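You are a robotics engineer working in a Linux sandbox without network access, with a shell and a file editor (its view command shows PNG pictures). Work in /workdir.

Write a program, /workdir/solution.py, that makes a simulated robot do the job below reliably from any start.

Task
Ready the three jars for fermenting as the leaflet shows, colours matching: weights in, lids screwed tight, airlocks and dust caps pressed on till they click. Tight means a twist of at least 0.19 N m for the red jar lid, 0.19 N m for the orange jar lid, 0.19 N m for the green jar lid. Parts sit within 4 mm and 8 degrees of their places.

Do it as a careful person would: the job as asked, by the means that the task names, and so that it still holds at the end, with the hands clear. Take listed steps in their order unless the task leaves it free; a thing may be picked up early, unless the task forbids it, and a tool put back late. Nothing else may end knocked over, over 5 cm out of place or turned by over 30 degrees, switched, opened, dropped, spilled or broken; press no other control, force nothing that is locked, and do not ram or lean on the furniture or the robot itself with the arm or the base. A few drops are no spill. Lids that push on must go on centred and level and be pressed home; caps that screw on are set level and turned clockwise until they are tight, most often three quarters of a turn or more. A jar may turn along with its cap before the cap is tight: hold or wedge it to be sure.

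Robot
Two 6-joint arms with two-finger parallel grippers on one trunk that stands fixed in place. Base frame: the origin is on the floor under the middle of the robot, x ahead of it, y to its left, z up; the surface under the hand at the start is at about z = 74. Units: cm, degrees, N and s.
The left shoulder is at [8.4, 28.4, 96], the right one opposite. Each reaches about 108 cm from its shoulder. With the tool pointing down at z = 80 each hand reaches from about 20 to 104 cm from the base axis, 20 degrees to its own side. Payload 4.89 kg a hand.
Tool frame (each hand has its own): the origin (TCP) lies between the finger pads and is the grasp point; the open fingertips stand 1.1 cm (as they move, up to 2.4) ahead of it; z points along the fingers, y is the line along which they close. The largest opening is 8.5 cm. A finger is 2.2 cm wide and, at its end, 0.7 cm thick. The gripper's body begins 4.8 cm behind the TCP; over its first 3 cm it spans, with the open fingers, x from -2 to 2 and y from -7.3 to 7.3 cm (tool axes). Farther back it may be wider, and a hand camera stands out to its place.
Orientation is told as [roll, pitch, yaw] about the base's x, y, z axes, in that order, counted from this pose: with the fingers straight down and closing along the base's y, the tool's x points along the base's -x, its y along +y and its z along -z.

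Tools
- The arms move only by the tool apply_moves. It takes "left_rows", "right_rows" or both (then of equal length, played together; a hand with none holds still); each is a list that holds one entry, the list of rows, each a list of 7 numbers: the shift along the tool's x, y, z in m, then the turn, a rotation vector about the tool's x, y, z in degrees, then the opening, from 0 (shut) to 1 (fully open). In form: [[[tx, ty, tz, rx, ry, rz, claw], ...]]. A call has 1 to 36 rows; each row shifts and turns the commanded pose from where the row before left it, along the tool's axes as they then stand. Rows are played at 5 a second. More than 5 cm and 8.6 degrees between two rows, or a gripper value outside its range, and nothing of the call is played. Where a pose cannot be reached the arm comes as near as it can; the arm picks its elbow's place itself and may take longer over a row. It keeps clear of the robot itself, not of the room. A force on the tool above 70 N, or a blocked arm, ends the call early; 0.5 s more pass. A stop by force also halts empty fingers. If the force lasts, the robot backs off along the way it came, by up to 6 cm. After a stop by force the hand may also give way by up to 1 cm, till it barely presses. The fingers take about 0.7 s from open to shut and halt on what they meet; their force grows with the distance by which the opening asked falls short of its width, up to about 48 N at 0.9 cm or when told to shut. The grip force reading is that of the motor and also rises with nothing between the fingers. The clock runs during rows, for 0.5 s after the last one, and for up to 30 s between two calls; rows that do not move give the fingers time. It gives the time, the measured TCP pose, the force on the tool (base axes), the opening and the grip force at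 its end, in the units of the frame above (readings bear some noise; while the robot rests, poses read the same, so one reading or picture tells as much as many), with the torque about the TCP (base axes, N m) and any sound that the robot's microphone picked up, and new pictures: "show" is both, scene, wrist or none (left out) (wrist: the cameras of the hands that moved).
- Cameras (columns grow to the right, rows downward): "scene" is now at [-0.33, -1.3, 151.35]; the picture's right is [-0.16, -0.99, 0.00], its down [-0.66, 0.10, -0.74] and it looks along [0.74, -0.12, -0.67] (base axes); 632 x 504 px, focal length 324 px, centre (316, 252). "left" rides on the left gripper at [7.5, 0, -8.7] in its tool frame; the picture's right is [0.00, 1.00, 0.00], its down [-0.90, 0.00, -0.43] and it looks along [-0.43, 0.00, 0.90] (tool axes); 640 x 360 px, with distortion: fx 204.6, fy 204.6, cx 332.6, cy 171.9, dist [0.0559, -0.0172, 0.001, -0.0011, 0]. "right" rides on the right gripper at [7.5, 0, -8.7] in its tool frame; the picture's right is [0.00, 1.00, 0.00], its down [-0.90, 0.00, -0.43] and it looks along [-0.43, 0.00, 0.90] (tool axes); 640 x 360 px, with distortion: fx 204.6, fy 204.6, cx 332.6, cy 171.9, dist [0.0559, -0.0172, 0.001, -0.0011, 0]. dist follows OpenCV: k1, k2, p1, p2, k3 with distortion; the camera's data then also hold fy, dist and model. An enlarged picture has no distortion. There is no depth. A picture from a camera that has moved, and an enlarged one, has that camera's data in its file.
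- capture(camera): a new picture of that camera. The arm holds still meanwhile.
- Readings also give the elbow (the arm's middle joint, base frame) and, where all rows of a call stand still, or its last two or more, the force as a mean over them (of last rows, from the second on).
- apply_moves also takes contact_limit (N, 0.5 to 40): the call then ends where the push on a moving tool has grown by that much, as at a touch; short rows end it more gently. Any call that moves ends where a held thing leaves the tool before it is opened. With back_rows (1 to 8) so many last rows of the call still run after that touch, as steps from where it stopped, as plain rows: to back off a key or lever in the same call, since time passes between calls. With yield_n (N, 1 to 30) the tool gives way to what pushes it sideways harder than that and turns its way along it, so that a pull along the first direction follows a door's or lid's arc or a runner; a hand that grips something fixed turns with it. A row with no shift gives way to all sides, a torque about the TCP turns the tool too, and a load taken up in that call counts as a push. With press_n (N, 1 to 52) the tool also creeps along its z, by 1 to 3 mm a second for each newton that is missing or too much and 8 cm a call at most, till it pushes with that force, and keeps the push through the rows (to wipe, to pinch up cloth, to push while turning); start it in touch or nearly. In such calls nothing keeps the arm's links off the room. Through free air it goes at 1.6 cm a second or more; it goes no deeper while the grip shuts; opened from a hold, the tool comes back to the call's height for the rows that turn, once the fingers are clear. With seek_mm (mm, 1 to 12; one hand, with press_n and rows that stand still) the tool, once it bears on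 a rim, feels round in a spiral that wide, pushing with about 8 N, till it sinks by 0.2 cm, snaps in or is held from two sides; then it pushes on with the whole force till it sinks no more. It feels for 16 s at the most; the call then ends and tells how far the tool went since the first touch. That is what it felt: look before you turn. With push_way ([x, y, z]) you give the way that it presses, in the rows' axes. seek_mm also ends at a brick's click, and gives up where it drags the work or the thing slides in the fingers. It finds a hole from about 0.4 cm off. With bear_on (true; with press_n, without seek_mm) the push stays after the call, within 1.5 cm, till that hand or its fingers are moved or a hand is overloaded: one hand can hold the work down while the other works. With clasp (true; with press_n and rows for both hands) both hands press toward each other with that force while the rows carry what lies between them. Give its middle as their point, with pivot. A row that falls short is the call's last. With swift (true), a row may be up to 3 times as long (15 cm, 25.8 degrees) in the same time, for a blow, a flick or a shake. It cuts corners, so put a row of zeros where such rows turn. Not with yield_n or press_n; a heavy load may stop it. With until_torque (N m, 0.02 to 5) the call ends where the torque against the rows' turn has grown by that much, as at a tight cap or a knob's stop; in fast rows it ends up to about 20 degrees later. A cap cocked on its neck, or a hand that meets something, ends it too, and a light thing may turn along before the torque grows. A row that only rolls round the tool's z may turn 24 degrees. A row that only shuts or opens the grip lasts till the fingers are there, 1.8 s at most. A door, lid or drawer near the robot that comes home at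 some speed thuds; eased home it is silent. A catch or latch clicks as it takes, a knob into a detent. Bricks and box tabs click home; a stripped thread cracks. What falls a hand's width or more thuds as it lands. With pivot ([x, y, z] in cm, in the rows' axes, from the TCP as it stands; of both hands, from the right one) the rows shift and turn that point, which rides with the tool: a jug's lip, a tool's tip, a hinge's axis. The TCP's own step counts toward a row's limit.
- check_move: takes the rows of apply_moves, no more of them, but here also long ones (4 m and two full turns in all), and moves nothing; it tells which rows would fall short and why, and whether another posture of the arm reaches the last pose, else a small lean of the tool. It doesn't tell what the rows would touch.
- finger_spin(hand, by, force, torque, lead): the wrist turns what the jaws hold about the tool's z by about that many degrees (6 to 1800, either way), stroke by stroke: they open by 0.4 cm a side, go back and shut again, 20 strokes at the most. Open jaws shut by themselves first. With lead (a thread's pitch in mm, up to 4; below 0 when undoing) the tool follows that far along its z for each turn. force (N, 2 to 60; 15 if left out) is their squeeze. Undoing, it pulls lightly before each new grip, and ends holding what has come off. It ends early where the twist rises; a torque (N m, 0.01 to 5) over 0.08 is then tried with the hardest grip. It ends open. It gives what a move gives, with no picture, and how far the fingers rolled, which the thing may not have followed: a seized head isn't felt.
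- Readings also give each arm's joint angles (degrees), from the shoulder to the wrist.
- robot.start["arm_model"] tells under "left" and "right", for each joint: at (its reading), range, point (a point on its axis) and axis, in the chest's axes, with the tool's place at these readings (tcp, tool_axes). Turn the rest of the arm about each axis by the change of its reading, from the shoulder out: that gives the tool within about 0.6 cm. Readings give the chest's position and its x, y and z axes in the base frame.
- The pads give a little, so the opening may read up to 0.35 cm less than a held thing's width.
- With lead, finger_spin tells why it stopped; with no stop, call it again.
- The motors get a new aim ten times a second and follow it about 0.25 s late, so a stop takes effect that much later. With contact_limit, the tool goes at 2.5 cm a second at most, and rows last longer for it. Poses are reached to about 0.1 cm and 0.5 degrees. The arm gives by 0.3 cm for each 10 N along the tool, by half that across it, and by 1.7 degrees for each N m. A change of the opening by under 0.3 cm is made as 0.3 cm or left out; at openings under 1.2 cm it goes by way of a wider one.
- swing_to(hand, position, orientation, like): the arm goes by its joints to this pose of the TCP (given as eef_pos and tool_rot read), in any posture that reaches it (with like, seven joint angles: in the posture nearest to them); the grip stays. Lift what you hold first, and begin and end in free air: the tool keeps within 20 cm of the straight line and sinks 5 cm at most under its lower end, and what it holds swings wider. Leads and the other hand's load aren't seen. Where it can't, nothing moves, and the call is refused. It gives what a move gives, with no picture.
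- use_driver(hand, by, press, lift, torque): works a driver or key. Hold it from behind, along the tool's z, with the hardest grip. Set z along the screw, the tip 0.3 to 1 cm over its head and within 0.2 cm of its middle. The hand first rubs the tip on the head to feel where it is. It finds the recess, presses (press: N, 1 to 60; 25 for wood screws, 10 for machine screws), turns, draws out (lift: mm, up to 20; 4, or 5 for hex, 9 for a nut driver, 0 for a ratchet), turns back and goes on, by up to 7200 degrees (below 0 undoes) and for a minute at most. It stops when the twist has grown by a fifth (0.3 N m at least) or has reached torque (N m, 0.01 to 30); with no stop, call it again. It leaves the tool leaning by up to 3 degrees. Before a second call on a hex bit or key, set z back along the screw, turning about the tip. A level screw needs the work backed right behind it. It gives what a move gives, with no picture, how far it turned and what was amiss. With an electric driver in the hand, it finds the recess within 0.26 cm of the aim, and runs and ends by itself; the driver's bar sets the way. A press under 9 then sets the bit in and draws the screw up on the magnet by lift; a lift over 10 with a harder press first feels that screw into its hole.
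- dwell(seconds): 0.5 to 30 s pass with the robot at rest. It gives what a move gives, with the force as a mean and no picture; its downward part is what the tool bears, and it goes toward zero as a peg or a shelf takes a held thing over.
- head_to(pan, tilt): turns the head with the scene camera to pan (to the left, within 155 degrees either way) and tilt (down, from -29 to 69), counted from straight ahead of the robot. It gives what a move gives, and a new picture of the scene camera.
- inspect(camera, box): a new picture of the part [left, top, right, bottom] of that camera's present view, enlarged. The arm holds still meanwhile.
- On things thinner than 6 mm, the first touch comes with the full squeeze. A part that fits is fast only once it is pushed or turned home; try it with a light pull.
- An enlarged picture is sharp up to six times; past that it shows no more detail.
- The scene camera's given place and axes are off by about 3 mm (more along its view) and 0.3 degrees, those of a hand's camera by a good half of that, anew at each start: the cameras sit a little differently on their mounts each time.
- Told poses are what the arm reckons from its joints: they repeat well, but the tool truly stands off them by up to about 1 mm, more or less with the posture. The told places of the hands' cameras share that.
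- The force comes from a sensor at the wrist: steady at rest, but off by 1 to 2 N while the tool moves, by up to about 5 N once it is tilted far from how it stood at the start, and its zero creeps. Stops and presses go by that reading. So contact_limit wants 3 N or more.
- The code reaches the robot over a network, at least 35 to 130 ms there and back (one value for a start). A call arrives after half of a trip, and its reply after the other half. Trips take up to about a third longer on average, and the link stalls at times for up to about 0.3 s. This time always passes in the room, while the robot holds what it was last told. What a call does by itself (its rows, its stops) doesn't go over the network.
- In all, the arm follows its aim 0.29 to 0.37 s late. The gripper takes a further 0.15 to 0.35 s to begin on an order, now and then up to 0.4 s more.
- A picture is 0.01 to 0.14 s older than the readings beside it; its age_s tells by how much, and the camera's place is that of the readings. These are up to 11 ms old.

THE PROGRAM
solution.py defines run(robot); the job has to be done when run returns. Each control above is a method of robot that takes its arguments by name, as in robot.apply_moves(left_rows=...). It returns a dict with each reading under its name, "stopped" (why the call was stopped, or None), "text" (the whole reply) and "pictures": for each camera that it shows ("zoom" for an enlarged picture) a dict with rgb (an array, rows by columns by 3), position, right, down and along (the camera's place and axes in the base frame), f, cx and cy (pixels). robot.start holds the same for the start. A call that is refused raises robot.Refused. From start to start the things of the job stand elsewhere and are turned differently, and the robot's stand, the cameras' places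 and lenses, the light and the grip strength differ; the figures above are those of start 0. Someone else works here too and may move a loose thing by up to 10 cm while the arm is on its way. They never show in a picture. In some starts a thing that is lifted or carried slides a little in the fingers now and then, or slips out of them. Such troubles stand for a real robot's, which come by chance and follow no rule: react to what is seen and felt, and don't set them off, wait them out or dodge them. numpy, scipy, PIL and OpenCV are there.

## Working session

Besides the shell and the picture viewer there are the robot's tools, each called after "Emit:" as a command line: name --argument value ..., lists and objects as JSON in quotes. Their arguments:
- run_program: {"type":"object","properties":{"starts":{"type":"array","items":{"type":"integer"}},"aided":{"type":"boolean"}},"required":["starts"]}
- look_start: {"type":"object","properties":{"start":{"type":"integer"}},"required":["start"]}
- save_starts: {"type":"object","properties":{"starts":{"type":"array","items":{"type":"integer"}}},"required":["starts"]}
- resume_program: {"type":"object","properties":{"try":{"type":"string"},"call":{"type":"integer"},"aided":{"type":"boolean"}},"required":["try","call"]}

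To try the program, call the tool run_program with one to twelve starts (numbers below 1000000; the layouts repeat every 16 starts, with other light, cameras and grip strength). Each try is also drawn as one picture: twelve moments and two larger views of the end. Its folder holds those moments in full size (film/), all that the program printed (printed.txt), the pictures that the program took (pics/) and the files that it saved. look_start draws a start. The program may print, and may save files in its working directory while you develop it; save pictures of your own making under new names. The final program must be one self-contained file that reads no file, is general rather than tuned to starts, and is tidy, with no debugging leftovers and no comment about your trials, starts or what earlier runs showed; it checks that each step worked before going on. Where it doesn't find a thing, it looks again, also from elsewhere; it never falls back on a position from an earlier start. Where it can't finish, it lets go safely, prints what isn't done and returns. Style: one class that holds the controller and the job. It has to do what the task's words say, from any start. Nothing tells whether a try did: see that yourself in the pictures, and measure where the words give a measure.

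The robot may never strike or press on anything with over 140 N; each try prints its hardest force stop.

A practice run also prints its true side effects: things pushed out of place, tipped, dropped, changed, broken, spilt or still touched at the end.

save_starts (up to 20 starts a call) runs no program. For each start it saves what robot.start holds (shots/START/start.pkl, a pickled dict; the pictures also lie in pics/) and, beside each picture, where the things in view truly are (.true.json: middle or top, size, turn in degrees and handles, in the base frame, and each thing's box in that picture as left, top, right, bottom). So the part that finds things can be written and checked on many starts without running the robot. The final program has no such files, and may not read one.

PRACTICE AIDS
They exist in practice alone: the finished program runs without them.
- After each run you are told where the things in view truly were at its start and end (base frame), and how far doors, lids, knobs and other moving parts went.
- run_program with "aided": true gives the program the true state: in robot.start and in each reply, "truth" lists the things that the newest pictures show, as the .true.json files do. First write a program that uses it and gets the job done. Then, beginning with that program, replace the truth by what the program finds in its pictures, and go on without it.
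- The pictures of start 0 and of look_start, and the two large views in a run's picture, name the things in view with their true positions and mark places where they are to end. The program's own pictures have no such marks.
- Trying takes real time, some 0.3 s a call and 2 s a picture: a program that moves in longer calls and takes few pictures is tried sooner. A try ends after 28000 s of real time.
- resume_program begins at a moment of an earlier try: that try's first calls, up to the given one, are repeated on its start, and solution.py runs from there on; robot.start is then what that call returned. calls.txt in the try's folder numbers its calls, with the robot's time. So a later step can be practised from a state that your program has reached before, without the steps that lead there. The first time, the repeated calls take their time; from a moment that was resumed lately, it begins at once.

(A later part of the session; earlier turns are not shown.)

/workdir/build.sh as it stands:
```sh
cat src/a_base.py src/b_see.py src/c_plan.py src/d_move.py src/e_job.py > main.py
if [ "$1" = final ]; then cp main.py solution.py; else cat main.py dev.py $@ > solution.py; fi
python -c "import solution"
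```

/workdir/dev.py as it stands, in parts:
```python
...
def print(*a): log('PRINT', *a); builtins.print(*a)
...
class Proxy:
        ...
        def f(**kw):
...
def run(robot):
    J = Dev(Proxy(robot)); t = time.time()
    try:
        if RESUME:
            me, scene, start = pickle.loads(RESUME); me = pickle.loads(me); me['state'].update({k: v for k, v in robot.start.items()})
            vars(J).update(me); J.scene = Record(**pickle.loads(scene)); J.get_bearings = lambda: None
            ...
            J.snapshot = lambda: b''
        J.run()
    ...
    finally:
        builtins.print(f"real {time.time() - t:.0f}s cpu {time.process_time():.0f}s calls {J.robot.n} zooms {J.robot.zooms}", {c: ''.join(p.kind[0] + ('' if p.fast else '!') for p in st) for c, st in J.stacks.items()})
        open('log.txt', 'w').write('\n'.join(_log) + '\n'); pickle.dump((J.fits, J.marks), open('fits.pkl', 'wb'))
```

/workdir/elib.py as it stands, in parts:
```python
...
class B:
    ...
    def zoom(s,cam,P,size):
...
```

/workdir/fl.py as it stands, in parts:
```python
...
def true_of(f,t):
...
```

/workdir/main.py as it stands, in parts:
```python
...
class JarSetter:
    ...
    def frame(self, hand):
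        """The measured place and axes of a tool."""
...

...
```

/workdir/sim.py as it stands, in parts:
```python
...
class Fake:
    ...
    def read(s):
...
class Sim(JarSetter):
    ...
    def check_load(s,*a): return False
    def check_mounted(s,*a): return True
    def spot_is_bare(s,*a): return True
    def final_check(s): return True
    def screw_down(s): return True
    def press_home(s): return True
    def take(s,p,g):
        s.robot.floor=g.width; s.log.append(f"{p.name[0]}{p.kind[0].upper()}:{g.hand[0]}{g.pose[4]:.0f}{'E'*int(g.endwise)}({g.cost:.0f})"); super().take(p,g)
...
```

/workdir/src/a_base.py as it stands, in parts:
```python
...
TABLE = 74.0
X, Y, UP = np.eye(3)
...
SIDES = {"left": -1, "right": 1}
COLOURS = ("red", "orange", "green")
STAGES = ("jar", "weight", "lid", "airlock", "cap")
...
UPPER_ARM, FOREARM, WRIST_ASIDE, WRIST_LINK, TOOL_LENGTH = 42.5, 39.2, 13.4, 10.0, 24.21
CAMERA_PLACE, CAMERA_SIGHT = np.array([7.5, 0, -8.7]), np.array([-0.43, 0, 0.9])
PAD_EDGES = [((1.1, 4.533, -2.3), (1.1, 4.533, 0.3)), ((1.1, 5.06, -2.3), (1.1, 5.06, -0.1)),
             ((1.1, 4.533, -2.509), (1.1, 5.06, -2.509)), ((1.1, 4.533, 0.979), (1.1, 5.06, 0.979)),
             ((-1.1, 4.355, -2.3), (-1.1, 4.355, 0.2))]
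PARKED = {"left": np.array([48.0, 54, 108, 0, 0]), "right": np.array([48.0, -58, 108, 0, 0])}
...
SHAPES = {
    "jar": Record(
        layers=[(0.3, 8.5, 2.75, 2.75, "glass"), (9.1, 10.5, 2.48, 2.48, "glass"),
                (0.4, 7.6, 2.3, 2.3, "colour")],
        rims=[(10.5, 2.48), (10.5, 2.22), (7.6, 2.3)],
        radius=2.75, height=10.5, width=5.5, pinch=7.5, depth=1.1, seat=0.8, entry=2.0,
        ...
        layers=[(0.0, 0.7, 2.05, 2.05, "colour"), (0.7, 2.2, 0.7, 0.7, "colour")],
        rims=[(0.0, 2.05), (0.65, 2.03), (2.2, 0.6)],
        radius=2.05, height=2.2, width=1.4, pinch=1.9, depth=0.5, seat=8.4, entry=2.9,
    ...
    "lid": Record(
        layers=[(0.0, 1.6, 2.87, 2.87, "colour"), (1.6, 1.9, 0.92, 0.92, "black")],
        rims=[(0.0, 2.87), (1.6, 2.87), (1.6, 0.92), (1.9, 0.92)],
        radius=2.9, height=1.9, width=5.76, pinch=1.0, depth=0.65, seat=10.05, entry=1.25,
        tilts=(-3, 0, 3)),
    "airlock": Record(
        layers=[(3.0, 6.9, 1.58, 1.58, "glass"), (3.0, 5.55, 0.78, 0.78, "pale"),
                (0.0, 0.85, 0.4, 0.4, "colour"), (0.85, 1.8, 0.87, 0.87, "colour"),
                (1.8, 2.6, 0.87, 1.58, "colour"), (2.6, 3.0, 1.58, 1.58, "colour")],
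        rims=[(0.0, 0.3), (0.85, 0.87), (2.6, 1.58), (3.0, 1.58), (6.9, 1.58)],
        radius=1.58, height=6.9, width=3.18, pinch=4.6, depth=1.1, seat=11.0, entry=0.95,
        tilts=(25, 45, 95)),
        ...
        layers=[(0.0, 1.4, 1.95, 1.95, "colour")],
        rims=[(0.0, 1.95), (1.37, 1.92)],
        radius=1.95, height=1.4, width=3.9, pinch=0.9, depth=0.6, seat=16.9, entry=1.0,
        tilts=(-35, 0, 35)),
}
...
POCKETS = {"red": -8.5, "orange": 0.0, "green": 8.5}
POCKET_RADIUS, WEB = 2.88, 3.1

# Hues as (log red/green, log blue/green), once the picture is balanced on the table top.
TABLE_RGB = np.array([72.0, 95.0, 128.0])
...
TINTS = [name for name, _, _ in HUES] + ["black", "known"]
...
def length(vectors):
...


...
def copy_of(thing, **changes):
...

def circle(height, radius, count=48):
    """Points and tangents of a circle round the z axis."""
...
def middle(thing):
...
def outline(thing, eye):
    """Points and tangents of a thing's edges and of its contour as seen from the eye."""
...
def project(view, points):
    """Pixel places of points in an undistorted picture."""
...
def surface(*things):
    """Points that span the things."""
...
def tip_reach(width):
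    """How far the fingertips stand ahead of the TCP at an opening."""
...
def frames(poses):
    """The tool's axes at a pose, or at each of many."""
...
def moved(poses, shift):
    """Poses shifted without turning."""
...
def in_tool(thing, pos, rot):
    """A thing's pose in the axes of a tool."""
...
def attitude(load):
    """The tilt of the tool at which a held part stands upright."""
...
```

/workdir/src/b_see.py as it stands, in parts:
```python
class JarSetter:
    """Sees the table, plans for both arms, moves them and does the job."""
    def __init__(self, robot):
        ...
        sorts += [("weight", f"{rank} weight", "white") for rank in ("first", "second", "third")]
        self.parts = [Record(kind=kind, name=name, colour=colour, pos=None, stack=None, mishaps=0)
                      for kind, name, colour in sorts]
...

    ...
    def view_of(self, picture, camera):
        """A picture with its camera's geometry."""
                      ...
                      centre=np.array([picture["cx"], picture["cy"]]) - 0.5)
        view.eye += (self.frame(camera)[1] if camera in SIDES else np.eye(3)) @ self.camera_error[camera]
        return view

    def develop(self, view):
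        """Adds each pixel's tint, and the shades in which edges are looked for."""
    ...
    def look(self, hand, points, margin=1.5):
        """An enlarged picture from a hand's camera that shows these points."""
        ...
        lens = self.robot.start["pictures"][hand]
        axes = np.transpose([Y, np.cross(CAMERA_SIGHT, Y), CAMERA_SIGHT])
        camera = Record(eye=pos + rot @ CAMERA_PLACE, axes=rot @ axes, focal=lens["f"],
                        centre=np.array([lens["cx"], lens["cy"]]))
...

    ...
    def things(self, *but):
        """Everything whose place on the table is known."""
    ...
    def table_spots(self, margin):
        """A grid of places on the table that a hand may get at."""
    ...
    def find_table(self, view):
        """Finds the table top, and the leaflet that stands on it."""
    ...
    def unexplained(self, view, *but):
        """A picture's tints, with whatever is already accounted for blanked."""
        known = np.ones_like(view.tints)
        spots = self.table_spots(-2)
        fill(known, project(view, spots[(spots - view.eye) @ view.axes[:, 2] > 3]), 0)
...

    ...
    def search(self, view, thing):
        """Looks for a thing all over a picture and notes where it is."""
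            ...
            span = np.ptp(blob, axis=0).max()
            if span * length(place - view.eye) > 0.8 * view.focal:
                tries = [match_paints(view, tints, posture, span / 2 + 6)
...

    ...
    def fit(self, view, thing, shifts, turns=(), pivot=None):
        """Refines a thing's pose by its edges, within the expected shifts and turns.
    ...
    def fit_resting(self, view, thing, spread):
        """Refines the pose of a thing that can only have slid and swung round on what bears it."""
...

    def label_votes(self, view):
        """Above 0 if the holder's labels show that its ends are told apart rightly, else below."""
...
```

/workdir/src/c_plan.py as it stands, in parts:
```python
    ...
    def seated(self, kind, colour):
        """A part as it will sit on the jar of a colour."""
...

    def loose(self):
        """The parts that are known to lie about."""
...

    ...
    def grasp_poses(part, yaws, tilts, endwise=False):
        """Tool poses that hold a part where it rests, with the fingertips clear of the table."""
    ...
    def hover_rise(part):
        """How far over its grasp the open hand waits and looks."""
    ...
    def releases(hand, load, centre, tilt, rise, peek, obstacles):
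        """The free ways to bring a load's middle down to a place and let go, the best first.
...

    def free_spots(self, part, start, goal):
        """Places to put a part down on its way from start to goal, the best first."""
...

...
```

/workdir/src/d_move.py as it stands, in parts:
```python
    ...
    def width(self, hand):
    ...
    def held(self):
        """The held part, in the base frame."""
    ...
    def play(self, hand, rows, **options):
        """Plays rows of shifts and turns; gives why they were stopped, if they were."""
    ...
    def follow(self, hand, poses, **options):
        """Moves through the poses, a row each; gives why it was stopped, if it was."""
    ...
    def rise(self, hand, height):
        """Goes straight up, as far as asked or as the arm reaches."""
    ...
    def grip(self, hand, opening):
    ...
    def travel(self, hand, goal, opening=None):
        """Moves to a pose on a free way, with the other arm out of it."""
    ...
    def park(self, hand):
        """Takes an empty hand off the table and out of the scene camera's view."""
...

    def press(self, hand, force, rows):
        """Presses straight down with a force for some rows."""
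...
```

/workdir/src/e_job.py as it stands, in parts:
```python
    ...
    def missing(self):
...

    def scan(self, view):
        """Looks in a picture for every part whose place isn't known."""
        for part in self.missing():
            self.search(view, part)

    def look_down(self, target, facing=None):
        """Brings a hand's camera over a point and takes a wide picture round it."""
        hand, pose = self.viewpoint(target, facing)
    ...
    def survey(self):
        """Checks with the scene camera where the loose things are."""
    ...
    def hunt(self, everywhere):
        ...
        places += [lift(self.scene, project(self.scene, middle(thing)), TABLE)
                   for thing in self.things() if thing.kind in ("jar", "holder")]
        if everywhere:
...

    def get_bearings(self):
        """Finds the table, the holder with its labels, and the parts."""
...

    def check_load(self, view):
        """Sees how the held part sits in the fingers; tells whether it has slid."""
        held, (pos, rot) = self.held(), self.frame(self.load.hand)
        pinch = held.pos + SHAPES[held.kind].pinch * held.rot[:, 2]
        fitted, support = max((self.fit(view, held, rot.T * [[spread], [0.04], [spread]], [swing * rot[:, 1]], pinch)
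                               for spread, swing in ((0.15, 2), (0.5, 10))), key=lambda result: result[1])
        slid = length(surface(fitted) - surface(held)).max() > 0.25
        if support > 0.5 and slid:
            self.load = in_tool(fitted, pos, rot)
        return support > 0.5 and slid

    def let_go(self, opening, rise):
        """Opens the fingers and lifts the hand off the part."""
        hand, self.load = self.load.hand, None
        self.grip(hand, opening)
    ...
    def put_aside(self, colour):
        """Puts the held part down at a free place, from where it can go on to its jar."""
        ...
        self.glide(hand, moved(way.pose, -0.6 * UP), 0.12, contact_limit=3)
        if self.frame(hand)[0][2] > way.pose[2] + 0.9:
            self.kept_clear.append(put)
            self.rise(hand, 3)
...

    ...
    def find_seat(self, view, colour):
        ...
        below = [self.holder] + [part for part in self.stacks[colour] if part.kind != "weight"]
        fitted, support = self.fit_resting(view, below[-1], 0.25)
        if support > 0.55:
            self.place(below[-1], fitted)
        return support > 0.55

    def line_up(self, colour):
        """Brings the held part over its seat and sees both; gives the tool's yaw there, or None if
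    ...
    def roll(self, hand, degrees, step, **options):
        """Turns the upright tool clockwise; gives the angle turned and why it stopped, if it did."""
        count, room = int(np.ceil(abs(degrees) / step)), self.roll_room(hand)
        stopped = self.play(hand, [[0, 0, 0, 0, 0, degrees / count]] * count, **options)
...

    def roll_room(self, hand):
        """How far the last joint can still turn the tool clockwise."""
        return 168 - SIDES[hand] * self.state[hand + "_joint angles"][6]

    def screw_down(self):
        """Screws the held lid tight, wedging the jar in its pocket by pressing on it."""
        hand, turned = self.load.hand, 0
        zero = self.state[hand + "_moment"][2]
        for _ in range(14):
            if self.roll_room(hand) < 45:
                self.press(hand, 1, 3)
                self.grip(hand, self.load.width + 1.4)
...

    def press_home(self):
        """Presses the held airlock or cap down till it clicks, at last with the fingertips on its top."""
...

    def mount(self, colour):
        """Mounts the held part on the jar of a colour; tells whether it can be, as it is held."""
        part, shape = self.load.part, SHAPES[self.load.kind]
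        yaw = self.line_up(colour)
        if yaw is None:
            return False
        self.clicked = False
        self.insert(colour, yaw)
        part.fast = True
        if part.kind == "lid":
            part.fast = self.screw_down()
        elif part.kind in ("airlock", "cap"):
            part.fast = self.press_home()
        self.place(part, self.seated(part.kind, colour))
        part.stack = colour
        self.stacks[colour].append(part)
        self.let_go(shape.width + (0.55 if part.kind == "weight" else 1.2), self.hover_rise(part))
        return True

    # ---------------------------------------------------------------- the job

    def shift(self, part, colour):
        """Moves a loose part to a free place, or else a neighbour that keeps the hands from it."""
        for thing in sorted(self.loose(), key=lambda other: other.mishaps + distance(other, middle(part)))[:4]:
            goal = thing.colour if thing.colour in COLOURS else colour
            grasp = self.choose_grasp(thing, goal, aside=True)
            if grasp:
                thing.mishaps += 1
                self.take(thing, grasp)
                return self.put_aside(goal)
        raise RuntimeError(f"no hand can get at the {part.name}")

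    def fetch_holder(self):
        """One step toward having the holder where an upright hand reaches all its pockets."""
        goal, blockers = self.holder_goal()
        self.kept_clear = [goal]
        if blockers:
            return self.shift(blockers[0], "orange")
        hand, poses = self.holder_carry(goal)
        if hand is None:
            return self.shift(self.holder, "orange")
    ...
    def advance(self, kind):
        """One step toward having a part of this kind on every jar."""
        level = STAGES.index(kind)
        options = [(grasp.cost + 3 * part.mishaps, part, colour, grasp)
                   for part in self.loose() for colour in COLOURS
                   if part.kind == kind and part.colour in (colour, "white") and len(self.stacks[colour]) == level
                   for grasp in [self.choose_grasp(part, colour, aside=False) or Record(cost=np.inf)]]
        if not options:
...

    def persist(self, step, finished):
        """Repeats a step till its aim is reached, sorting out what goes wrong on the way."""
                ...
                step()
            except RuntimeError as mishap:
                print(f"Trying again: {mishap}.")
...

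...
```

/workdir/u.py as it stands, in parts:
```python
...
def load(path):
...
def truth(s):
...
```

```bash
cd /workdir && cat > ed.py <<'E'
def sub(path,*pairs):
    s=open(path).read()
    for a,b in zip(pairs[::2],pairs[1::2]):
        assert s.count(a)==1,(s.count(a),a)
        s=s.replace(a,b)
    open(path,'w').write(s)
def method(path,name,text):
    """replace (or delete) a method"""
    import re
    s=open(path).read()
    m=re.search(r'(    @staticmethod\n)?    def %s\(.*?(?=\n    @|\n    def |\n    # ---|\n\ndef |\Z)'%name,s,re.S); assert m,name
    s=s[:m.start()]+text.lstrip('\n')+s[m.end()+(not text):]; open(path,'w').write(s)
E
python - <<'E'
from ed import *
sub('src/a_base.py',
'''PAD_EDGES = [((1.1, 4.533, -2.3), (1.1, 4.533, 0.3)), ((1.1, 5.06, -2.3), (1.1, 5.06, -0.1)),
             ((1.1, 4.533, -2.509), (1.1, 5.06, -2.509)), ((1.1, 4.533, 0.979), (1.1, 5.06, 0.979)),
             ((-1.1, 4.355, -2.3), (-1.1, 4.355, 0.2))]''',
'''PAD_EDGES = [((0.9, 4.53, -2.3), (0.9, 4.53, 0.3)), ((0.9, 5.06, -2.3), (0.9, 5.06, -0.1)),
             ((0.9, 4.53, -2.51), (0.9, 5.06, -2.51)), ((0.9, 4.53, 0.98), (0.9, 5.06, 0.98)),
             ((-1.1, 4.26, -2.3), (-1.1, 4.26, 0.2))]''',
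'''CAMERA_PLACE, CAMERA_SIGHT = np.array([7.5, 0, -8.7]), np.array([-0.43, 0, 0.9])''',
'''CAMERA_PLACE, CAMERA_SIGHT = np.array([7.5, 0, -8.7]), np.array([-0.43, 0, 0.903])
CAMERA_AXES = np.transpose([Y, np.cross(CAMERA_SIGHT, Y), CAMERA_SIGHT])''',
'(0.4, 7.6, 2.3, 2.3, "colour")','(0.4, 7.6, 2.38, 2.38, "colour")',
'(10.5, 2.22), (7.6, 2.3)','(10.5, 2.24), (7.6, 2.26)',
'[(0.0, 2.05), (0.65, 2.03), (2.2, 0.6)]','[(0.1, 2.05), (0.7, 2.05), (2.17, 0.6)]',
'''[(0.0, 1.6, 2.87, 2.87, "colour"), (1.6, 1.9, 0.92, 0.92, "black")],
        rims=[(0.0, 2.87), (1.6, 2.87), (1.6, 0.92), (1.9, 0.92)]''',
'''[(0.0, 1.6, 2.9, 2.9, "colour"), (1.6, 1.9, 0.94, 0.94, "black")],
        rims=[(0.04, 2.89), (1.6, 2.89), (1.6, 0.94), (1.87, 0.94)]''',
'tilts=(-3, 0, 3)','tilts=(-35, 0, 35)',
'''[(3.0, 6.9, 1.58, 1.58, "glass"), (3.0, 5.55, 0.78, 0.78, "pale"),
                (0.0, 0.85, 0.4, 0.4, "colour"), (0.85, 1.8, 0.87, 0.87, "colour"),
                (1.8, 2.6, 0.87, 1.58, "colour"), (2.6, 3.0, 1.58, 1.58, "colour")],
        rims=[(0.0, 0.3), (0.85, 0.87), (2.6, 1.58), (3.0, 1.58), (6.9, 1.58)],
        radius=1.58,''','''[(3.0, 6.9, 1.6, 1.6, "glass"), (3.0, 5.55, 0.8, 0.8, "pale"),
                (0.0, 0.9, 0.4, 0.4, "colour"), (0.9, 1.8, 0.89, 0.89, "colour"),
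                (1.8, 2.6, 0.89, 1.59, "colour"), (2.6, 3.0, 1.59, 1.59, "colour")],
        rims=[(0.04, 0.34), (0.9, 0.89), (2.6, 1.59), (3.0, 1.6), (6.9, 1.59)],
        radius=1.6,''',
'[(0.0, 1.95), (1.37, 1.92)]','[(0.06, 1.95), (1.36, 1.92)]')
sub('src/b_see.py',
'''        view.eye += (self.frame(camera)[1] if camera in SIDES else np.eye(3)) @ self.camera_error[camera]
''','''        if camera in SIDES:
            place = CAMERA_PLACE + self.camera_error[camera]
            view.eye = self.frame(camera)[0] + view.axes @ CAMERA_AXES.T @ place
        else:
            view.eye += self.camera_error[camera]
''','''        axes = np.transpose([Y, np.cross(CAMERA_SIGHT, Y), CAMERA_SIGHT])
        camera = Record(eye=pos + rot @ CAMERA_PLACE, axes=rot @ axes,''','''        camera = Record(eye=pos + rot @ CAMERA_PLACE, axes=rot @ CAMERA_AXES,''')
E
./build.sh
cat > t9.py <<'E'
"""replay the first survey of a run: python t9.py run..."""
import sys
from fl import *
from u import truth
PAL={'table':(128,95,72),'glass':(160,150,140),'white':(255,255,255),'wood':(90,140,180),'red':(0,0,255),'orange':(0,130,255),'green':(0,200,0),'pale red':(150,150,255),'pale orange':(150,200,255),'pale green':(150,255,150),'black':(0,0,0),'known':(60,60,60)}
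def paint(t): return np.uint8([PAL[n] for n in TINTS])[t]
for run in sys.argv[1:]:
    n=int(run.split('start')[1]); P=f'runs/{run}/pics/'
    Z=[load(z) for z in sorted(glob.glob(P+'*zoom.png'))[:12]]; Z=iter([z for z in Z if z['position'][2]>140])
    st=pickle.load(open(f'shots/{n%16}/start.pkl','rb'))
    J=JarSetter(Record(start=st,inspect=lambda **k:dict(pictures=dict(zoom=next(Z))))); J.park=lambda h:0
    J.scene=J.develop(J.view_of(load(sorted(glob.glob(P+'*scene.png'))[1]),'scene')); J.find_table(J.scene); v=J.survey()
    E={p.name:middle(p)-true_of(dict(truth=truth(n)),p)['centre'] for p in J.things(J.rack,J.leaflet) if true_of(dict(truth=truth(n)),p)}
    print(run,'table',J.table.pos,J.table.size,'missing',[p.name for p in J.missing()],'rack',J.rack.pos,'leaf',J.leaflet.pos,'bad',{k:e for k,e in E.items() if length(e-E['holder'])>.7})
    im=v.rgb[:,:,::-1].copy()
    for t in J.things()+[J.table]:
        for p in project(v,outline(t,v.eye)[0]): cv2.circle(im,tuple(np.round(p).astype(int).tolist()),0,(0,255,255))
    cv2.imwrite('v/a.png',np.vstack([im,paint(v.tints),paint(J.unexplained(v))]))
E
python t9.py 012_start5
```

```text
012_start5 table [ 95.96 -15.44  71.  ] [130.11  73.7    3.  ] missing ['orange airlock'] rack [ 90.08 -43.96  74.  ] leaf [116.44 -20.21  74.  ] bad {}
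```

View /workdir/v/a.png

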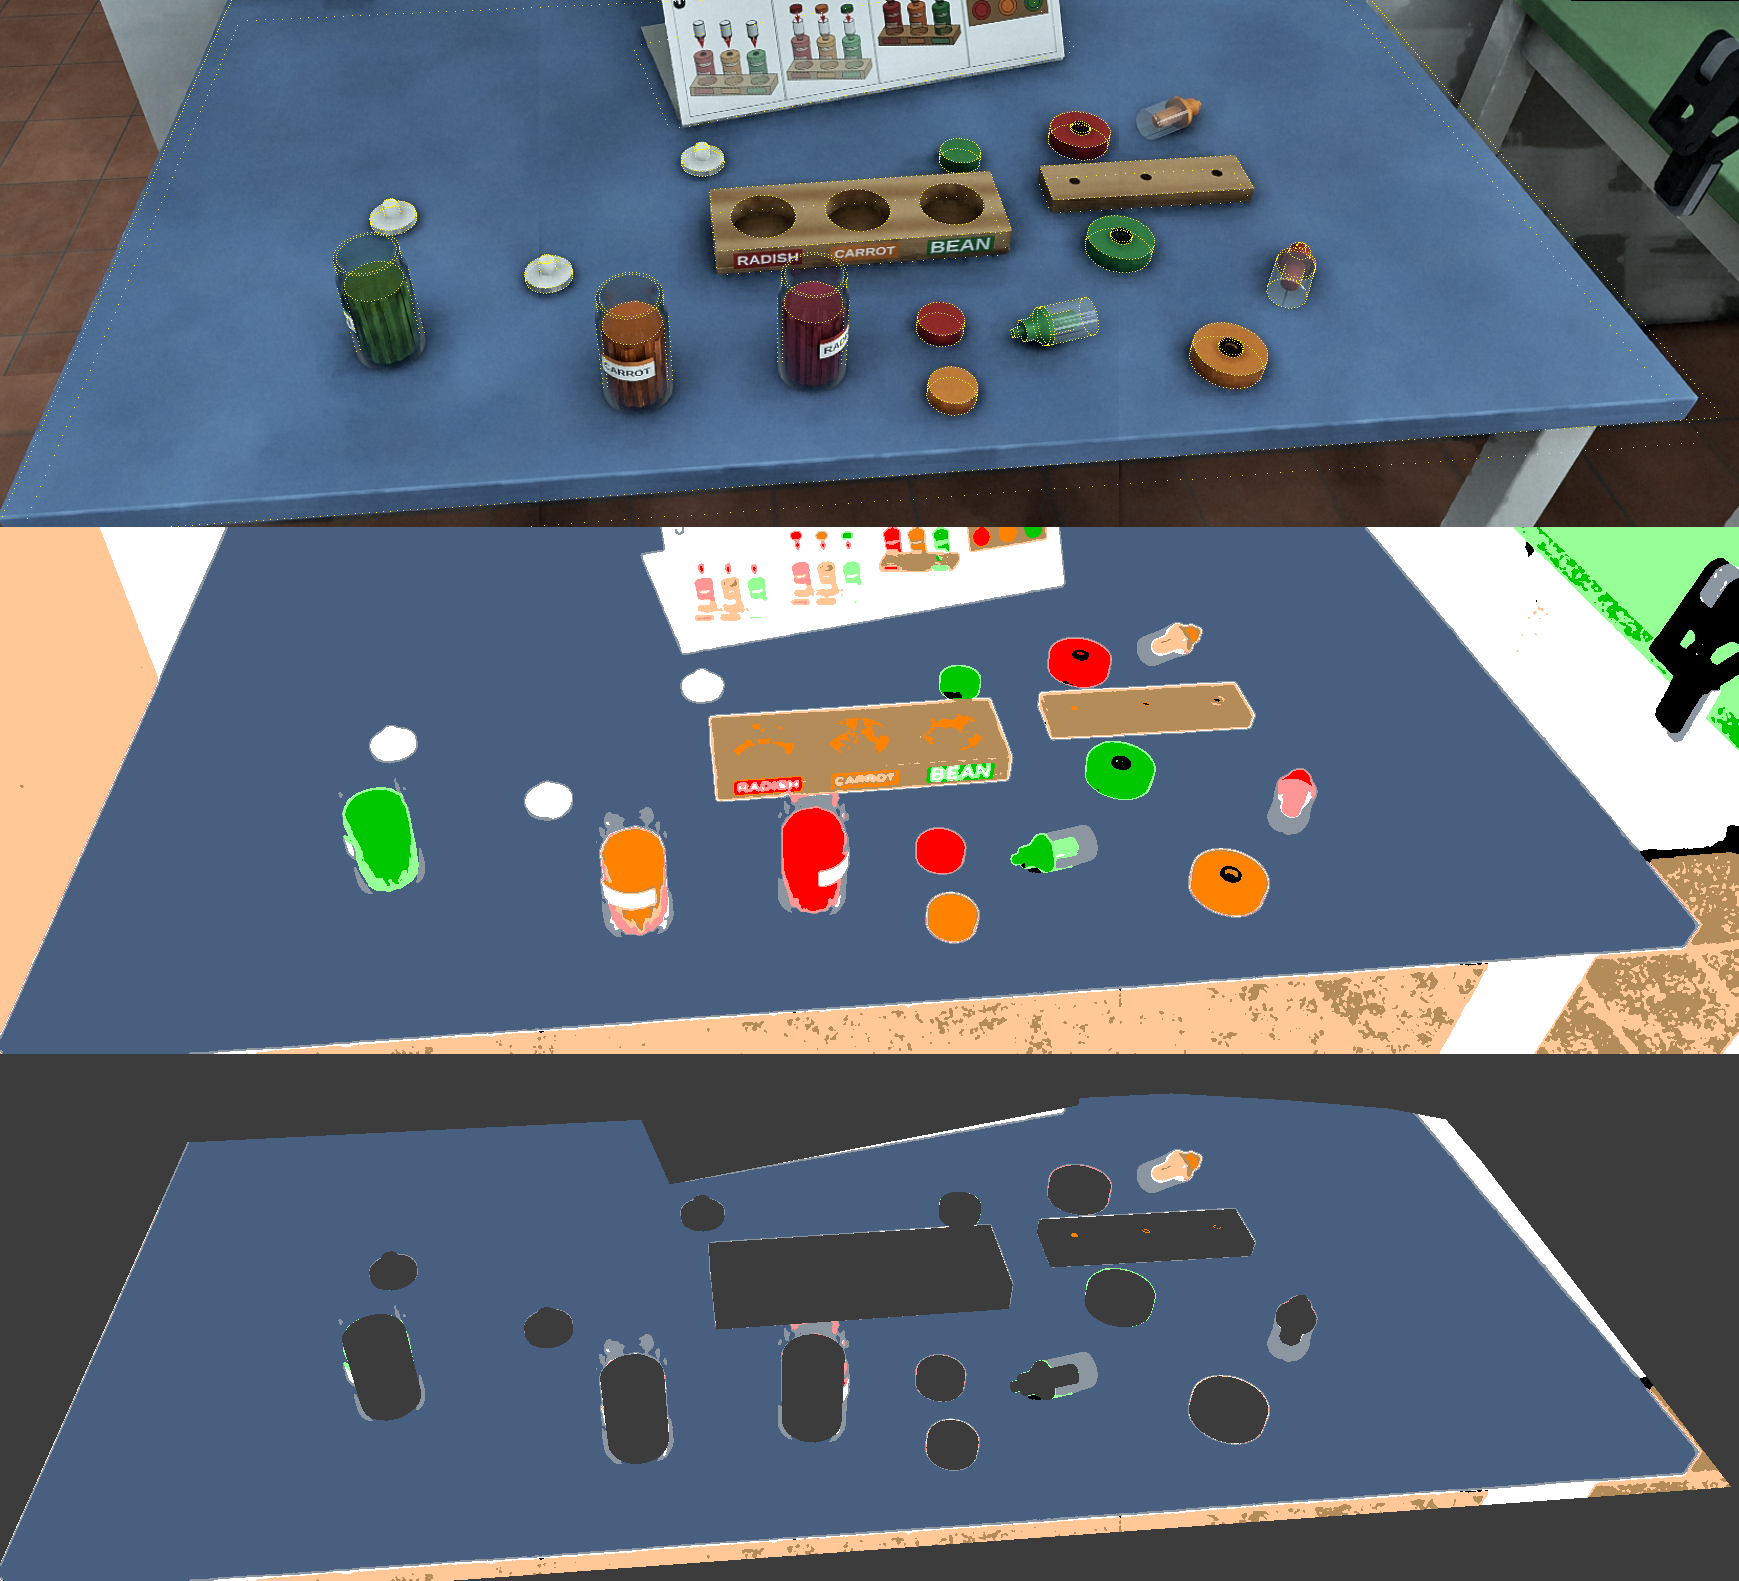

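```bash
cd /workdir && python - <<'E'
from ed import *
B,P,M,J='src/b_see.py','src/c_plan.py','src/d_move.py','src/e_job.py'
sub(B,'spots = self.table_spots(-2)','spots = self.table_spots(2.5)',
'''            if span * length(place - view.eye) > 0.8 * view.focal:''','''            if span * length(place - view.eye) > 0.8 * view.focal:''',
'pos=None, stack=None, mishaps=0)','pos=None, stack=None, fast=False,\n                             mishaps=0)',
'''    def label_votes(''','''    def find_seated(self, view, part, colour):
        """Sees whether a part sits on the jar of a colour, and notes it there if it does."""
        seat = self.seated(part.kind, colour)
        guess = copy_of(part, pos=seat.pos + 0.2 * UP, rot=seat.rot)
        fitted, support = self.fit(view, guess, 0.2 * np.eye(3))
        there = (support > 0.55 and length(fitted.pos - guess.pos) < 0.6
                 and self.share_of(view, fitted, part.colour, "pale " + part.colour) > 0.3)
        if there:
            part.pos, part.rot, part.stack = np.append(fitted.pos[:2], seat.pos[2]), seat.rot, colour
            self.stacks[colour].append(part)
        return there

    def label_votes(''')
sub(P,'''    def loose(self):''','''    def open_seats(self, part):
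        """The colours of the jars that are ready for a part."""
        return [colour for colour, stack in self.stacks.items()
                if part.colour in (colour, "white") and len(stack) == STAGES.index(part.kind)]

    def loose(self):''',
'''    def free_spots(''','''    def fastening(self, part):
        """A hand and a pose to hold a mounted lid, or to set the fingertips on another part's top."""
        shape, obstacles = SHAPES[part.kind], self.things(self.holder, *self.stacks[part.stack])
        for tilt in (0,) if part.kind == "lid" else (0, 10, -10, 20, -20):
            pose = self.grasp_poses(part, [0], [tilt])[0]
            if part.kind != "lid":
                pose[:3] = part.pos + shape.height * UP - tip_reach(shape.radius) * frames(pose)[:, 2]
            load = in_tool(part, pose[:3], frames(pose))
            ways = [copy_of(way, hand=hand) for hand in SIDES
                    for way in self.releases(hand, load, middle(part), tilt, 3, 0, obstacles)]
            if ways:
                return min(ways, key=lambda way: way.cost + length(way.look - self.pose(way.hand)) / 30)
        raise RuntimeError(f"no hand can get over the {part.name}")

    def free_spots(''')
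sub(M,'''    def press(self''','''    def roll_room(self, hand):
        """How far the last joint can still turn the tool clockwise."""
        return 168 - SIDES[hand] * self.state[hand + "_joint angles"][6]

    def roll(self, hand, degrees, step, **options):
        """Turns the upright tool clockwise; tells whether a rising torque stopped it."""
        count = int(abs(degrees) / step) + 1
        stopped = self.play(hand, [[0, 0, 0, 0, 0, degrees / count]] * count, **options)
        return "torque" in (stopped or "")

    def press(self''')
for n in('roll','roll_room'): method(J,n,'')
method(J,'scan','''
    def scan(self, view):
        """Looks in a picture for every part whose place isn't known."""
        for part in self.missing():
            if not self.search(view, part) and view.camera in SIDES:
                any(self.find_seated(view, part, colour) for colour in self.open_seats(part))
''')
sub(J,'''thing.kind in ("jar", "holder")]''','''thing.kind in ("jar", "holder", "rack")]''')
method(J,'check_load','''
    def check_load(self, view):
        """Sees how the held part sits in the fingers; tells whether it has slid."""
        held, (pos, rot) = self.held(), self.frame(self.load.hand)
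        pinch = held.pos + SHAPES[held.kind].pinch * held.rot[:, 2]
        fitted, support = self.fit(view, held, rot.T * [[0.12], [0.04], [0.12]], pivot=pinch)
        for spread, swing in ((0.3, 4), (0.6, 12)):
            other, merit = self.fit(view, held, rot.T * [[spread], [0.04], [spread]], [swing * rot[:, 1]], pinch)
            if merit > support + 0.1:
                fitted, support = other, merit
        if support > 0.5:
            self.load = in_tool(fitted, pos, rot)
        return length(surface(self.held()) - surface(held)).max() > 0.4
''')
sub(J,'''        if self.frame(hand)[0][2] > way.pose[2] + 0.9:
            self.kept_clear.append(put)''','''        if self.frame(hand)[0][2] > way.pose[2] + 0.9 + 0.3 * len(self.kept_clear):
            self.kept_clear.append(put)''',
'''        fitted, support = self.fit_resting(view, below[-1], 0.25)
        if support > 0.55:
''','''        if below[-1] is self.holder:
            fitted, support = self.fit_resting(view, self.holder, 0.25)
        else:
            fitted, support = self.fit(view, below[-1], np.diag([0.25, 0.25, 0.06]))
            fitted.pos[2] = below[-1].pos[2]
        if support > 0.55:
''')
method(J,'insert','''
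    def insert(self, colour, yaw, asides):
        """Lowers the held part into its seat, trying a little aside if it lands on the rim."""
        hand, shape = self.load.hand, SHAPES[self.load.kind]
        seat = self.seated(self.load.kind, colour).pos
        pose = np.array([0, 0, 0, yaw, attitude(self.load)])
        pose = moved(pose, seat - frames(pose) @ self.load.pos)
        for aside in asides:
            self.glide(hand, moved(pose, aside + (shape.entry + 0.7) * UP), 1)
            error = (seat + aside - self.held().pos) * (1, 1, 0)
            down = np.arange(0, shape.entry + 1.3, 0.2)[:, None] * UP
            self.follow(hand, moved(self.pose(hand), error - down), contact_limit=3.5)
            if self.load.kind == "airlock":
                self.press(hand, 12, 4)
            if self.held().pos[2] < seat[2] + min(shape.entry - 0.42, 0.8):
                return True
            self.rise(hand, 1.2)
        self.rise(hand, 1.5)
        return False
''')
method(J,'screw_down','')
method(J,'press_home','''
    def press_home(self, hand, forces):
        """Presses down ever harder till it clicks, unless the fingers slide."""
        start = self.frame(hand)[0][2]
        for force in forces:
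            if not self.clicked and self.frame(hand)[0][2] > start - 0.6:
                self.press(hand, force, 4)
        self.press(hand, 3, 3)
''')
method(J,'mount','''
    def mount(self, colour):
        """Mounts the held part on the jar of a colour; tells whether it can be, as it is held."""
        hand, part, shape = self.load.hand, self.load.part, SHAPES[self.load.kind]
        self.clicked = False
        for asides in ([0 * X], [0 * X, *circle(0, 0.17, 4)[0]], circle(0, 0.3, 6)[0]):
            yaw = self.line_up(colour)
            if yaw is None:
                return False
            if self.insert(colour, yaw, asides):
                break
        else:
            raise RuntimeError(f"the {part.name} doesn't go into its seat")
        if part.kind in ("airlock", "cap"):
            self.press_home(hand, (20, 27))
        part.fast = self.clicked or part.kind in ("jar", "weight")
        self.let_go(shape.width + (0.55 if part.kind == "weight" else 1.4), self.hover_rise(part))
        self.confirm(hand, part, colour)
        return True

    def confirm(self, hand, part, colour):
        """Makes sure by a look that a part sits on its jar."""
        if part.stack:
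            self.stacks[colour].pop()
        seat = self.seated(part.kind, colour)
        part.pos, part.stack, part.last_seen = None, None, seat.pos
        if not self.find_seated(self.look(hand, surface(seat)), part, colour):
            raise RuntimeError(f"the {part.name} doesn't sit in its place")

    def screw_down(self, hand, lid):
        """Screws a lid tight, wedging its jar in the pocket by pressing on it."""
        wide = self.opening[hand]
        for stroke in range(5):
            self.roll(hand, self.roll_room(hand) - 334, 23)
            self.glide(hand, self.grasp_poses(lid, [self.pose(hand)[3]], [0])[0], 0.45, contact_limit=5)
            idle = self.state[hand + "_moment"][2]
            self.grip(hand, 0)
            holds = abs(self.width(hand) - SHAPES["lid"].width) < 0.25
            if holds and (self.roll(hand, 295, 16, press_n=12, until_torque=0.12) or stroke > 1):
                lid.fast = all(self.roll(hand, min(self.roll_room(hand), angle), 2, press_n=21 + 2 * stroke,
                                         until_torque=TIGHT + max(idle - self.state[hand + "_moment"][2], 0))
                               for angle in (36, 16))
            self.grip(hand, wide)
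            if lid.fast or not holds:
                break

    def fasten(self, part):
        """Screws a mounted lid tight, or presses on an airlock's or cap's top till it clicks."""
        way, shape = self.fastening(part), SHAPES[part.kind]
        if part.kind == "lid":
            self.travel(way.hand, way.look, shape.width + 1.4)
            self.screw_down(way.hand, part)
        else:
            self.travel(way.hand, way.look, 1.4 * shape.radius)
            self.clicked = False
            if self.glide(way.hand, moved(way.pose, -0.6 * UP), 0.25, contact_limit=4):
                self.press_home(way.hand, (30, 40, 52, 52))
            part.fast = self.clicked
        self.rise(way.hand, 3.5)
        self.confirm(way.hand, part, part.stack)
        if not part.fast:
            raise RuntimeError(f"the {part.name} isn't fast yet")
''')
sub('src/a_base.py','POCKET_RADIUS, WEB = 2.88, 3.1\n','POCKET_RADIUS, WEB = 2.88, 3.1\nTIGHT = 0.28  # N m: the 0.19 that is asked for, with a margin for the sensor\'s noise\n')
sub(J,'''        level = STAGES.index(kind)
        options = [(grasp.cost + 3 * part.mishaps, part, colour, grasp)
                   for part in self.loose() for colour in COLOURS
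                   if part.kind == kind and part.colour in (colour, "white") and len(self.stacks[colour]) == level
''','''        for part in self.parts:
            if part.stack and not part.fast:
                return self.fasten(part)
        options = [(grasp.cost + 3 * part.mishaps, part, colour, grasp)
                   for part in self.loose() if part.kind == kind for colour in self.open_seats(part)
''','except RuntimeError as mishap:','except (RuntimeError, self.robot.Refused) as mishap:')
method(J,'run','''
    def undone(self, *kinds):
        return [part.name for part in self.parts if part.kind in kinds and not (part.stack and part.fast)]

    def withdraw(self):
        """Sets down what is still held and takes both hands away."""
        if self.load:
            with suppress(RuntimeError, self.robot.Refused):
                self.put_aside("orange")
        if self.load:
            with suppress(RuntimeError, self.robot.Refused):
                hand, drop = self.load.hand, self.held().pos[2] - TABLE + 1
                self.glide(hand, moved(self.pose(hand), -drop * UP), 0.4, contact_limit=4)
                self.let_go(self.load.width + 1.2, 6)
        for hand in SIDES:
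            with suppress(RuntimeError, self.robot.Refused):
                self.park(hand)

    def run(self):
        try:
            self.get_bearings()
            self.persist(self.fetch_holder, self.holder_in_reach)
            for kind in STAGES:
                self.kept_clear = []
                self.persist(lambda: self.advance(kind), lambda: not self.undone(kind))
        except (RuntimeError, self.robot.Refused) as trouble:
            print(f"Giving up: {trouble}. Not done: {', '.join(self.undone(*STAGES))}.")
        self.withdraw()
''')
sub('sim.py','''    def check_mounted(s,*a): return True
    def spot_is_bare(s,*a): return True
    def final_check(s): return True
    def screw_down(s): return True
    def press_home(s): return True
''','''    def fit(s,v,t,*a): return t,1
    def share_of(s,*a): return 1
    def screw_down(s,h,l): l.fast=True
    def glide(s,*a,**k): return super().glide(*a,**k) or sys._getframe(1).f_code.co_name=='fasten'
    def press_home(s,h,f): s.clicked=f[-1]>40
''')
E
./build.sh && python t9.py 012_start5 && python sim.py -b 0 1 2 3 4 5 6 7 & (sleep 3; cd /workdir; python sim.py -b 8 9 10 11 12 13 14 15); wait
```

```text
012_start5 table [ 95.96 -15.44  71.  ] [130.11  73.7    3.  ] missing [] rack [ 90.08 -43.96  74.  ] leaf [116.44 -20.21  74.  ] bad {}
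0 OK cpu6 sim471 ops17 
8 OK cpu12 sim542 ops20 
1 OK cpu11 sim499 ops19 
9 OK cpu5 sim416 ops16 
2 OK cpu8 sim493 ops18 
10 OK cpu7 sim484 ops17 
3 OK cpu4 sim383 ops15 
11 OK cpu8 sim453 ops16 
4 OK cpu5 sim428 ops16 
5 OK cpu7 sim466 ops18 
12 OK cpu9 sim522 ops19 
13 OK cpu9 sim472 ops17 
6 OK cpu13 sim524 ops20 
14 OK cpu6 sim438 ops18 
7 OK cpu9 sim462 ops16 
15 OK cpu16 sim518 ops18 
```

```bash
cd /workdir && python - <<'E'
from ed import *
B,P,M,J='src/b_see.py','src/c_plan.py','src/d_move.py','src/e_job.py'
sub(B,'pos=None, stack=None, fast=False,\n                             mishaps=0)','pos=None, stack=None, mishaps=0,\n                             fast=kind in ("jar", "weight"))')
sub(J,'''            self.press_home(hand, (20, 27))
        part.fast = self.clicked or part.kind in ("jar", "weight")
''','''            self.press_home(hand, (17, 22, 27))
            part.fast = self.clicked
''','start - 0.6:','start - 0.5:')
sub('dev.py',"''.join(p.kind[0]","''.join(p.kind[0]")
E
./build.sh
```

```text
(no output)
```

Emit:
run_program --starts '[17,27,20]' --aided true

```text
start 17: the program ran to its end; ended at 692 s after 365 calls; force stops 0; side effects: none; picture: runs/013_start17/film.png
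truly, at the start (base frame, cm): jar holder middle [86.8, -10.7, 75.4], turned -92.0 degrees; radish jar middle [74.9, 28.3, 79.2], turned -21.0 degrees; pickling weight middle [80.8, 11.6, 75.1], turned 167.0 degrees; carrot jar middle [84.2, 41.2, 79.2], turned 0.0 degrees; pickling weight middle [98.1, -1.8, 75.1], turned 79.0 degrees; bean jar middle [75.5, -9.7, 79.2], turned -163.0 degrees; pickling weight middle [98.2, 6.0, 75.1], turned -2.0 degrees; red jar lid middle [98.5, -39.7, 74.9], turned -157.0 degrees; red airlock middle [73.8, -33.0, 75.6], turned -70.0 degrees; red dust cap middle [71.6, -1.2, 74.7], turned -143.0 degrees; orange jar lid middle [99.2, -11.6, 74.9], turned -67.0 degrees; orange airlock middle [82.3, -54.2, 75.6], turned -179.0 degrees; orange dust cap middle [82.8, -37.1, 74.7], turned 63.0 degrees; green jar lid middle [68.2, -21.5, 74.9], turned -41.0 degrees; green airlock middle [75.5, -56.8, 75.6], turned -73.0 degrees; green dust cap middle [78.4, 1.4, 74.7], turned -169.0 degrees
truly, at the end (base frame, cm): jar holder middle [86.0, -12.2, 75.4], turned -92.0 degrees; radish jar middle [86.5, -3.6, 80.0], turned -40.0 degrees; pickling weight middle [86.0, -20.5, 83.5], turned 158.0 degrees; carrot jar middle [86.2, -12.1, 80.0], turned -123.0 degrees; pickling weight middle [86.6, -3.6, 83.5], turned -14.0 degrees; bean jar middle [85.9, -20.6, 80.0], turned -173.0 degrees; pickling weight middle [86.4, -12.0, 83.5], turned -20.0 degrees; red jar lid middle [86.5, -3.6, 85.0], turned 150.0 degrees; red airlock middle [86.5, -3.6, 88.5], turned -180.0 degrees; red dust cap middle [86.5, -3.6, 91.7], turned -143.0 degrees; orange jar lid middle [86.2, -12.1, 85.0], turned 177.0 degrees; orange airlock middle [86.2, -12.1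, 88.5], turned 180.0 degrees; orange dust cap middle [86.2, -12.1, 91.7], turned 4.0 degrees; green jar lid middle [85.9, -20.6, 85.0], turned -178.0 degrees; green airlock middle [85.9, -20.6, 88.5], turned 179.0 degrees; green dust cap middle [85.9, -20.6, 91.7], turned 177.0 degrees
real 817s cpu 22s calls 365 zooms 82 {'red': 'jwlac', 'orange': 'jwlac', 'green': 'jwlac'}

start 27: the program ran to its end; ended at 311 s after 156 calls; force stops 9, the hardest at 87 N; side effects: pickle weight radish is still touched; pickle weight carrot is still touched; pickle jar radish is still touched; pickle jar bean is still touched; picture: runs/013_start27/film.png
truly, at the start (base frame, cm): jar holder middle [89.7, -0.7, 75.4], turned -129.0 degrees; radish jar middle [66.7, 18.2, 79.2], turned -73.0 degrees; pickling weight middle [72.2, 7.1, 75.1], turned -92.0 degrees; carrot jar middle [74.8, 36.8, 79.2], turned -101.0 degrees; pickling weight middle [82.9, 24.2, 75.1], turned 2.0 degrees; bean jar middle [96.4, 26.1, 79.2], turned -108.0 degrees; pickling weight middle [94.3, 43.2, 75.1], turned 22.0 degrees; red jar lid middle [79.7, -27.9, 74.9], turned -114.0 degrees; red airlock middle [72.3, -44.5, 75.6], turned 75.0 degrees; red dust cap middle [80.9, 16.9, 74.7], turned -87.0 degrees; orange jar lid middle [103.4, -35.8, 74.9], turned -120.0 degrees; orange airlock middle [92.3, -32.2, 78.1], turned -85.0 degrees; orange dust cap middle [80.1, -40.9, 74.7], turned 157.0 degrees; green jar lid middle [72.0, -54.2, 74.9], turned 158.0 degrees; green airlock middle [91.1, -49.3, 75.6], turned 122.0 degrees; green dust cap middle [70.4, -19.9, 74.7], turned -39.0 degrees
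truly, at the end (base frame, cm): jar holder middle [89.6, 12.7, 75.4], turned -116.0 degrees; radish jar middle [47.9, 54.2, 101.9], turned -89.0 degrees; pickling weight middle [47.6, -57.7, 104.7], turned -99.0 degrees; carrot jar middle [90.3, 13.9, 80.6], turned -39.0 degrees; pickling weight middle [48.0, 54.2, 105.5], turned -14.0 degrees; bean jar middle [46.6, -58.0, 101.1], turned 145.0 degrees; pickling weight middle [100.0, 41.3, 75.1], turned 8.0 degrees; red jar lid middle [79.7, -27.9, 74.9], turned -114.0 degrees; red airlock middle [72.3, -44.5, 75.6], turned 75.0 degrees; red dust cap middle [80.9, 16.9, 74.7], turned -87.0 degrees; orange jar lid middle [103.5, -36.0, 74.9], turned -119.0 degrees; orange airlock middle [102.7, -31.6, 75.6], turned 107.0 degrees; orange dust cap middle [80.1, -40.9, 74.7], turned 157.0 degrees; green jar lid middle [72.0, -54.2, 74.9], turned 158.0 degrees; green airlock middle [91.1, -49.3, 75.6], turned 122.0 degrees; green dust cap middle [70.4, -19.9, 74.7], turned -39.0 degrees
Trying again: the first weight doesn't sit in its place.
Trying again: the second weight doesn't sit in its place.
Trying again: the left arm didn't get where it should.
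Trying again: the left arm didn't get where it should.
Trying again: the left arm didn't get where it should.
Trying again: the left arm didn't get where it should.
Trying again: the left arm didn't get where it should.
Trying again: the left arm didn't get where it should.
Trying again: the left arm didn't get where it should.
Trying again: the left arm didn't get where it should.
Trying again: the left arm didn't get where it should.
Giving up: the left arm didn't get where it should. Not done: red lid, orange lid, green lid, red cap, orange cap, green cap, red airlock, orange airlock, green airlock, first weight, second weight, third weight.
real 394s cpu 13s calls 156 zooms 45 {'red': 'j', 'orange': 'j', 'green': 'j'}

start 20: the program ran to its end; ended at 653 s after 431 calls; force stops 1, the hardest at 84 N; side effects: none; picture: runs/013_start20/film.png
truly, at the start (base frame, cm): jar holder middle [87.8, -12.9, 75.4], turned 102.0 degrees; radish jar middle [87.0, 10.5, 79.2], turned 140.0 degrees; pickling weight middle [70.2, -11.0, 75.1], turned -144.0 degrees; carrot jar middle [93.6, 33.5, 79.2], turned 8.0 degrees; pickling weight middle [68.1, 2.1, 75.1], turned 22.0 degrees; bean jar middle [77.8, 30.1, 79.2], turned 74.0 degrees; pickling weight middle [69.1, 20.9, 75.1], turned -96.0 degrees; red jar lid middle [71.4, -48.3, 74.9], turned 122.0 degrees; red airlock middle [99.3, -41.7, 75.6], turned -133.0 degrees; red dust cap middle [70.4, -17.9, 74.7], turned 167.0 degrees; orange jar lid middle [70.2, -35.2, 74.9], turned -35.0 degrees; orange airlock middle [91.9, -58.2, 75.6], turned 145.0 degrees; orange dust cap middle [66.9, -27.1, 74.7], turned -88.0 degrees; green jar lid middle [82.5, -54.1, 74.9], turned 102.0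 degrees; green airlock middle [96.6, -49.6, 75.6], turned -14.0 degrees; green dust cap middle [81.3, -35.0, 74.7], turned 2.0 degrees
truly, at the end (base frame, cm): jar holder middle [85.9, 10.5, 75.4], turned 113.0 degrees; radish jar middle [80.3, 4.3, 76.7], turned -147.0 degrees; pickling weight middle [77.5, -25.0, 75.1], turned -75.0 degrees; carrot jar middle [99.7, 36.9, 76.8], turned -61.0 degrees; pickling weight middle [82.3, 1.3, 76.5], turned 36.0 degrees; bean jar middle [82.7, 18.2, 80.0], turned 31.0 degrees; pickling weight middle [68.9, 23.6, 75.1], turned -120.0 degrees; red jar lid middle [71.4, -48.3, 74.9], turned 122.0 degrees; red airlock middle [99.3, -41.7, 75.6], turned -133.0 degrees; red dust cap middle [70.4, -17.9, 74.7], turned 167.0 degrees; orange jar lid middle [70.2, -35.2, 74.9], turned -35.0 degrees; orange airlock middle [91.9, -58.2, 75.6], turned 145.0 degrees; orange dust cap middle [66.9, -27.1, 74.7], turned -88.0 degrees; green jar lid middle [82.5, -54.1, 74.9], turned 102.0 degrees; green airlock middle [96.6, -49.6, 75.6], turned -14.0 degrees; green dust cap middle [81.3, -35.0, 74.7], turned 2.0 degrees
Trying again: the green jar doesn't lie as the grasp was planned.
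Trying again: the orange jar is no longer where it was.
Trying again: the seat of the green jar isn't to be seen clearly.
Trying again: the orange jar is no longer where it was.
Trying again: the orange jar slipped out of the fingers.
Trying again: the first weight doesn't sit in its place.
Trying again: the right arm didn't get where it should.
Trying again: the seat of the second weight isn't to be seen clearly.
Trying again: the seat of the second weight isn't to be seen clearly.
Trying again: the seat of the second weight isn't to be seen clearly.
Trying again: the seat of the second weight isn't to be seen clearly.
Trying again: the seat of the second weight isn't to be seen clearly.
Trying again: the seat of the second weight isn't to be seen clearly.
Trying again: the seat of the second weight isn't to be seen clearly.
Trying again: the seat of the second weight isn't to be seen clearly.
Trying again: the seat of the second weight isn't to be seen clearly.
Giving up: the seat of the second weight isn't to be seen clearly. Not done: red lid, orange lid, green lid, red cap, orange cap, green cap, red airlock, orange airlock, green airlock, first weight, second weight, third weight.
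real 717s cpu 34s calls 431 zooms 185 {'red': 'j', 'orange': 'j', 'green': 'j'}
```

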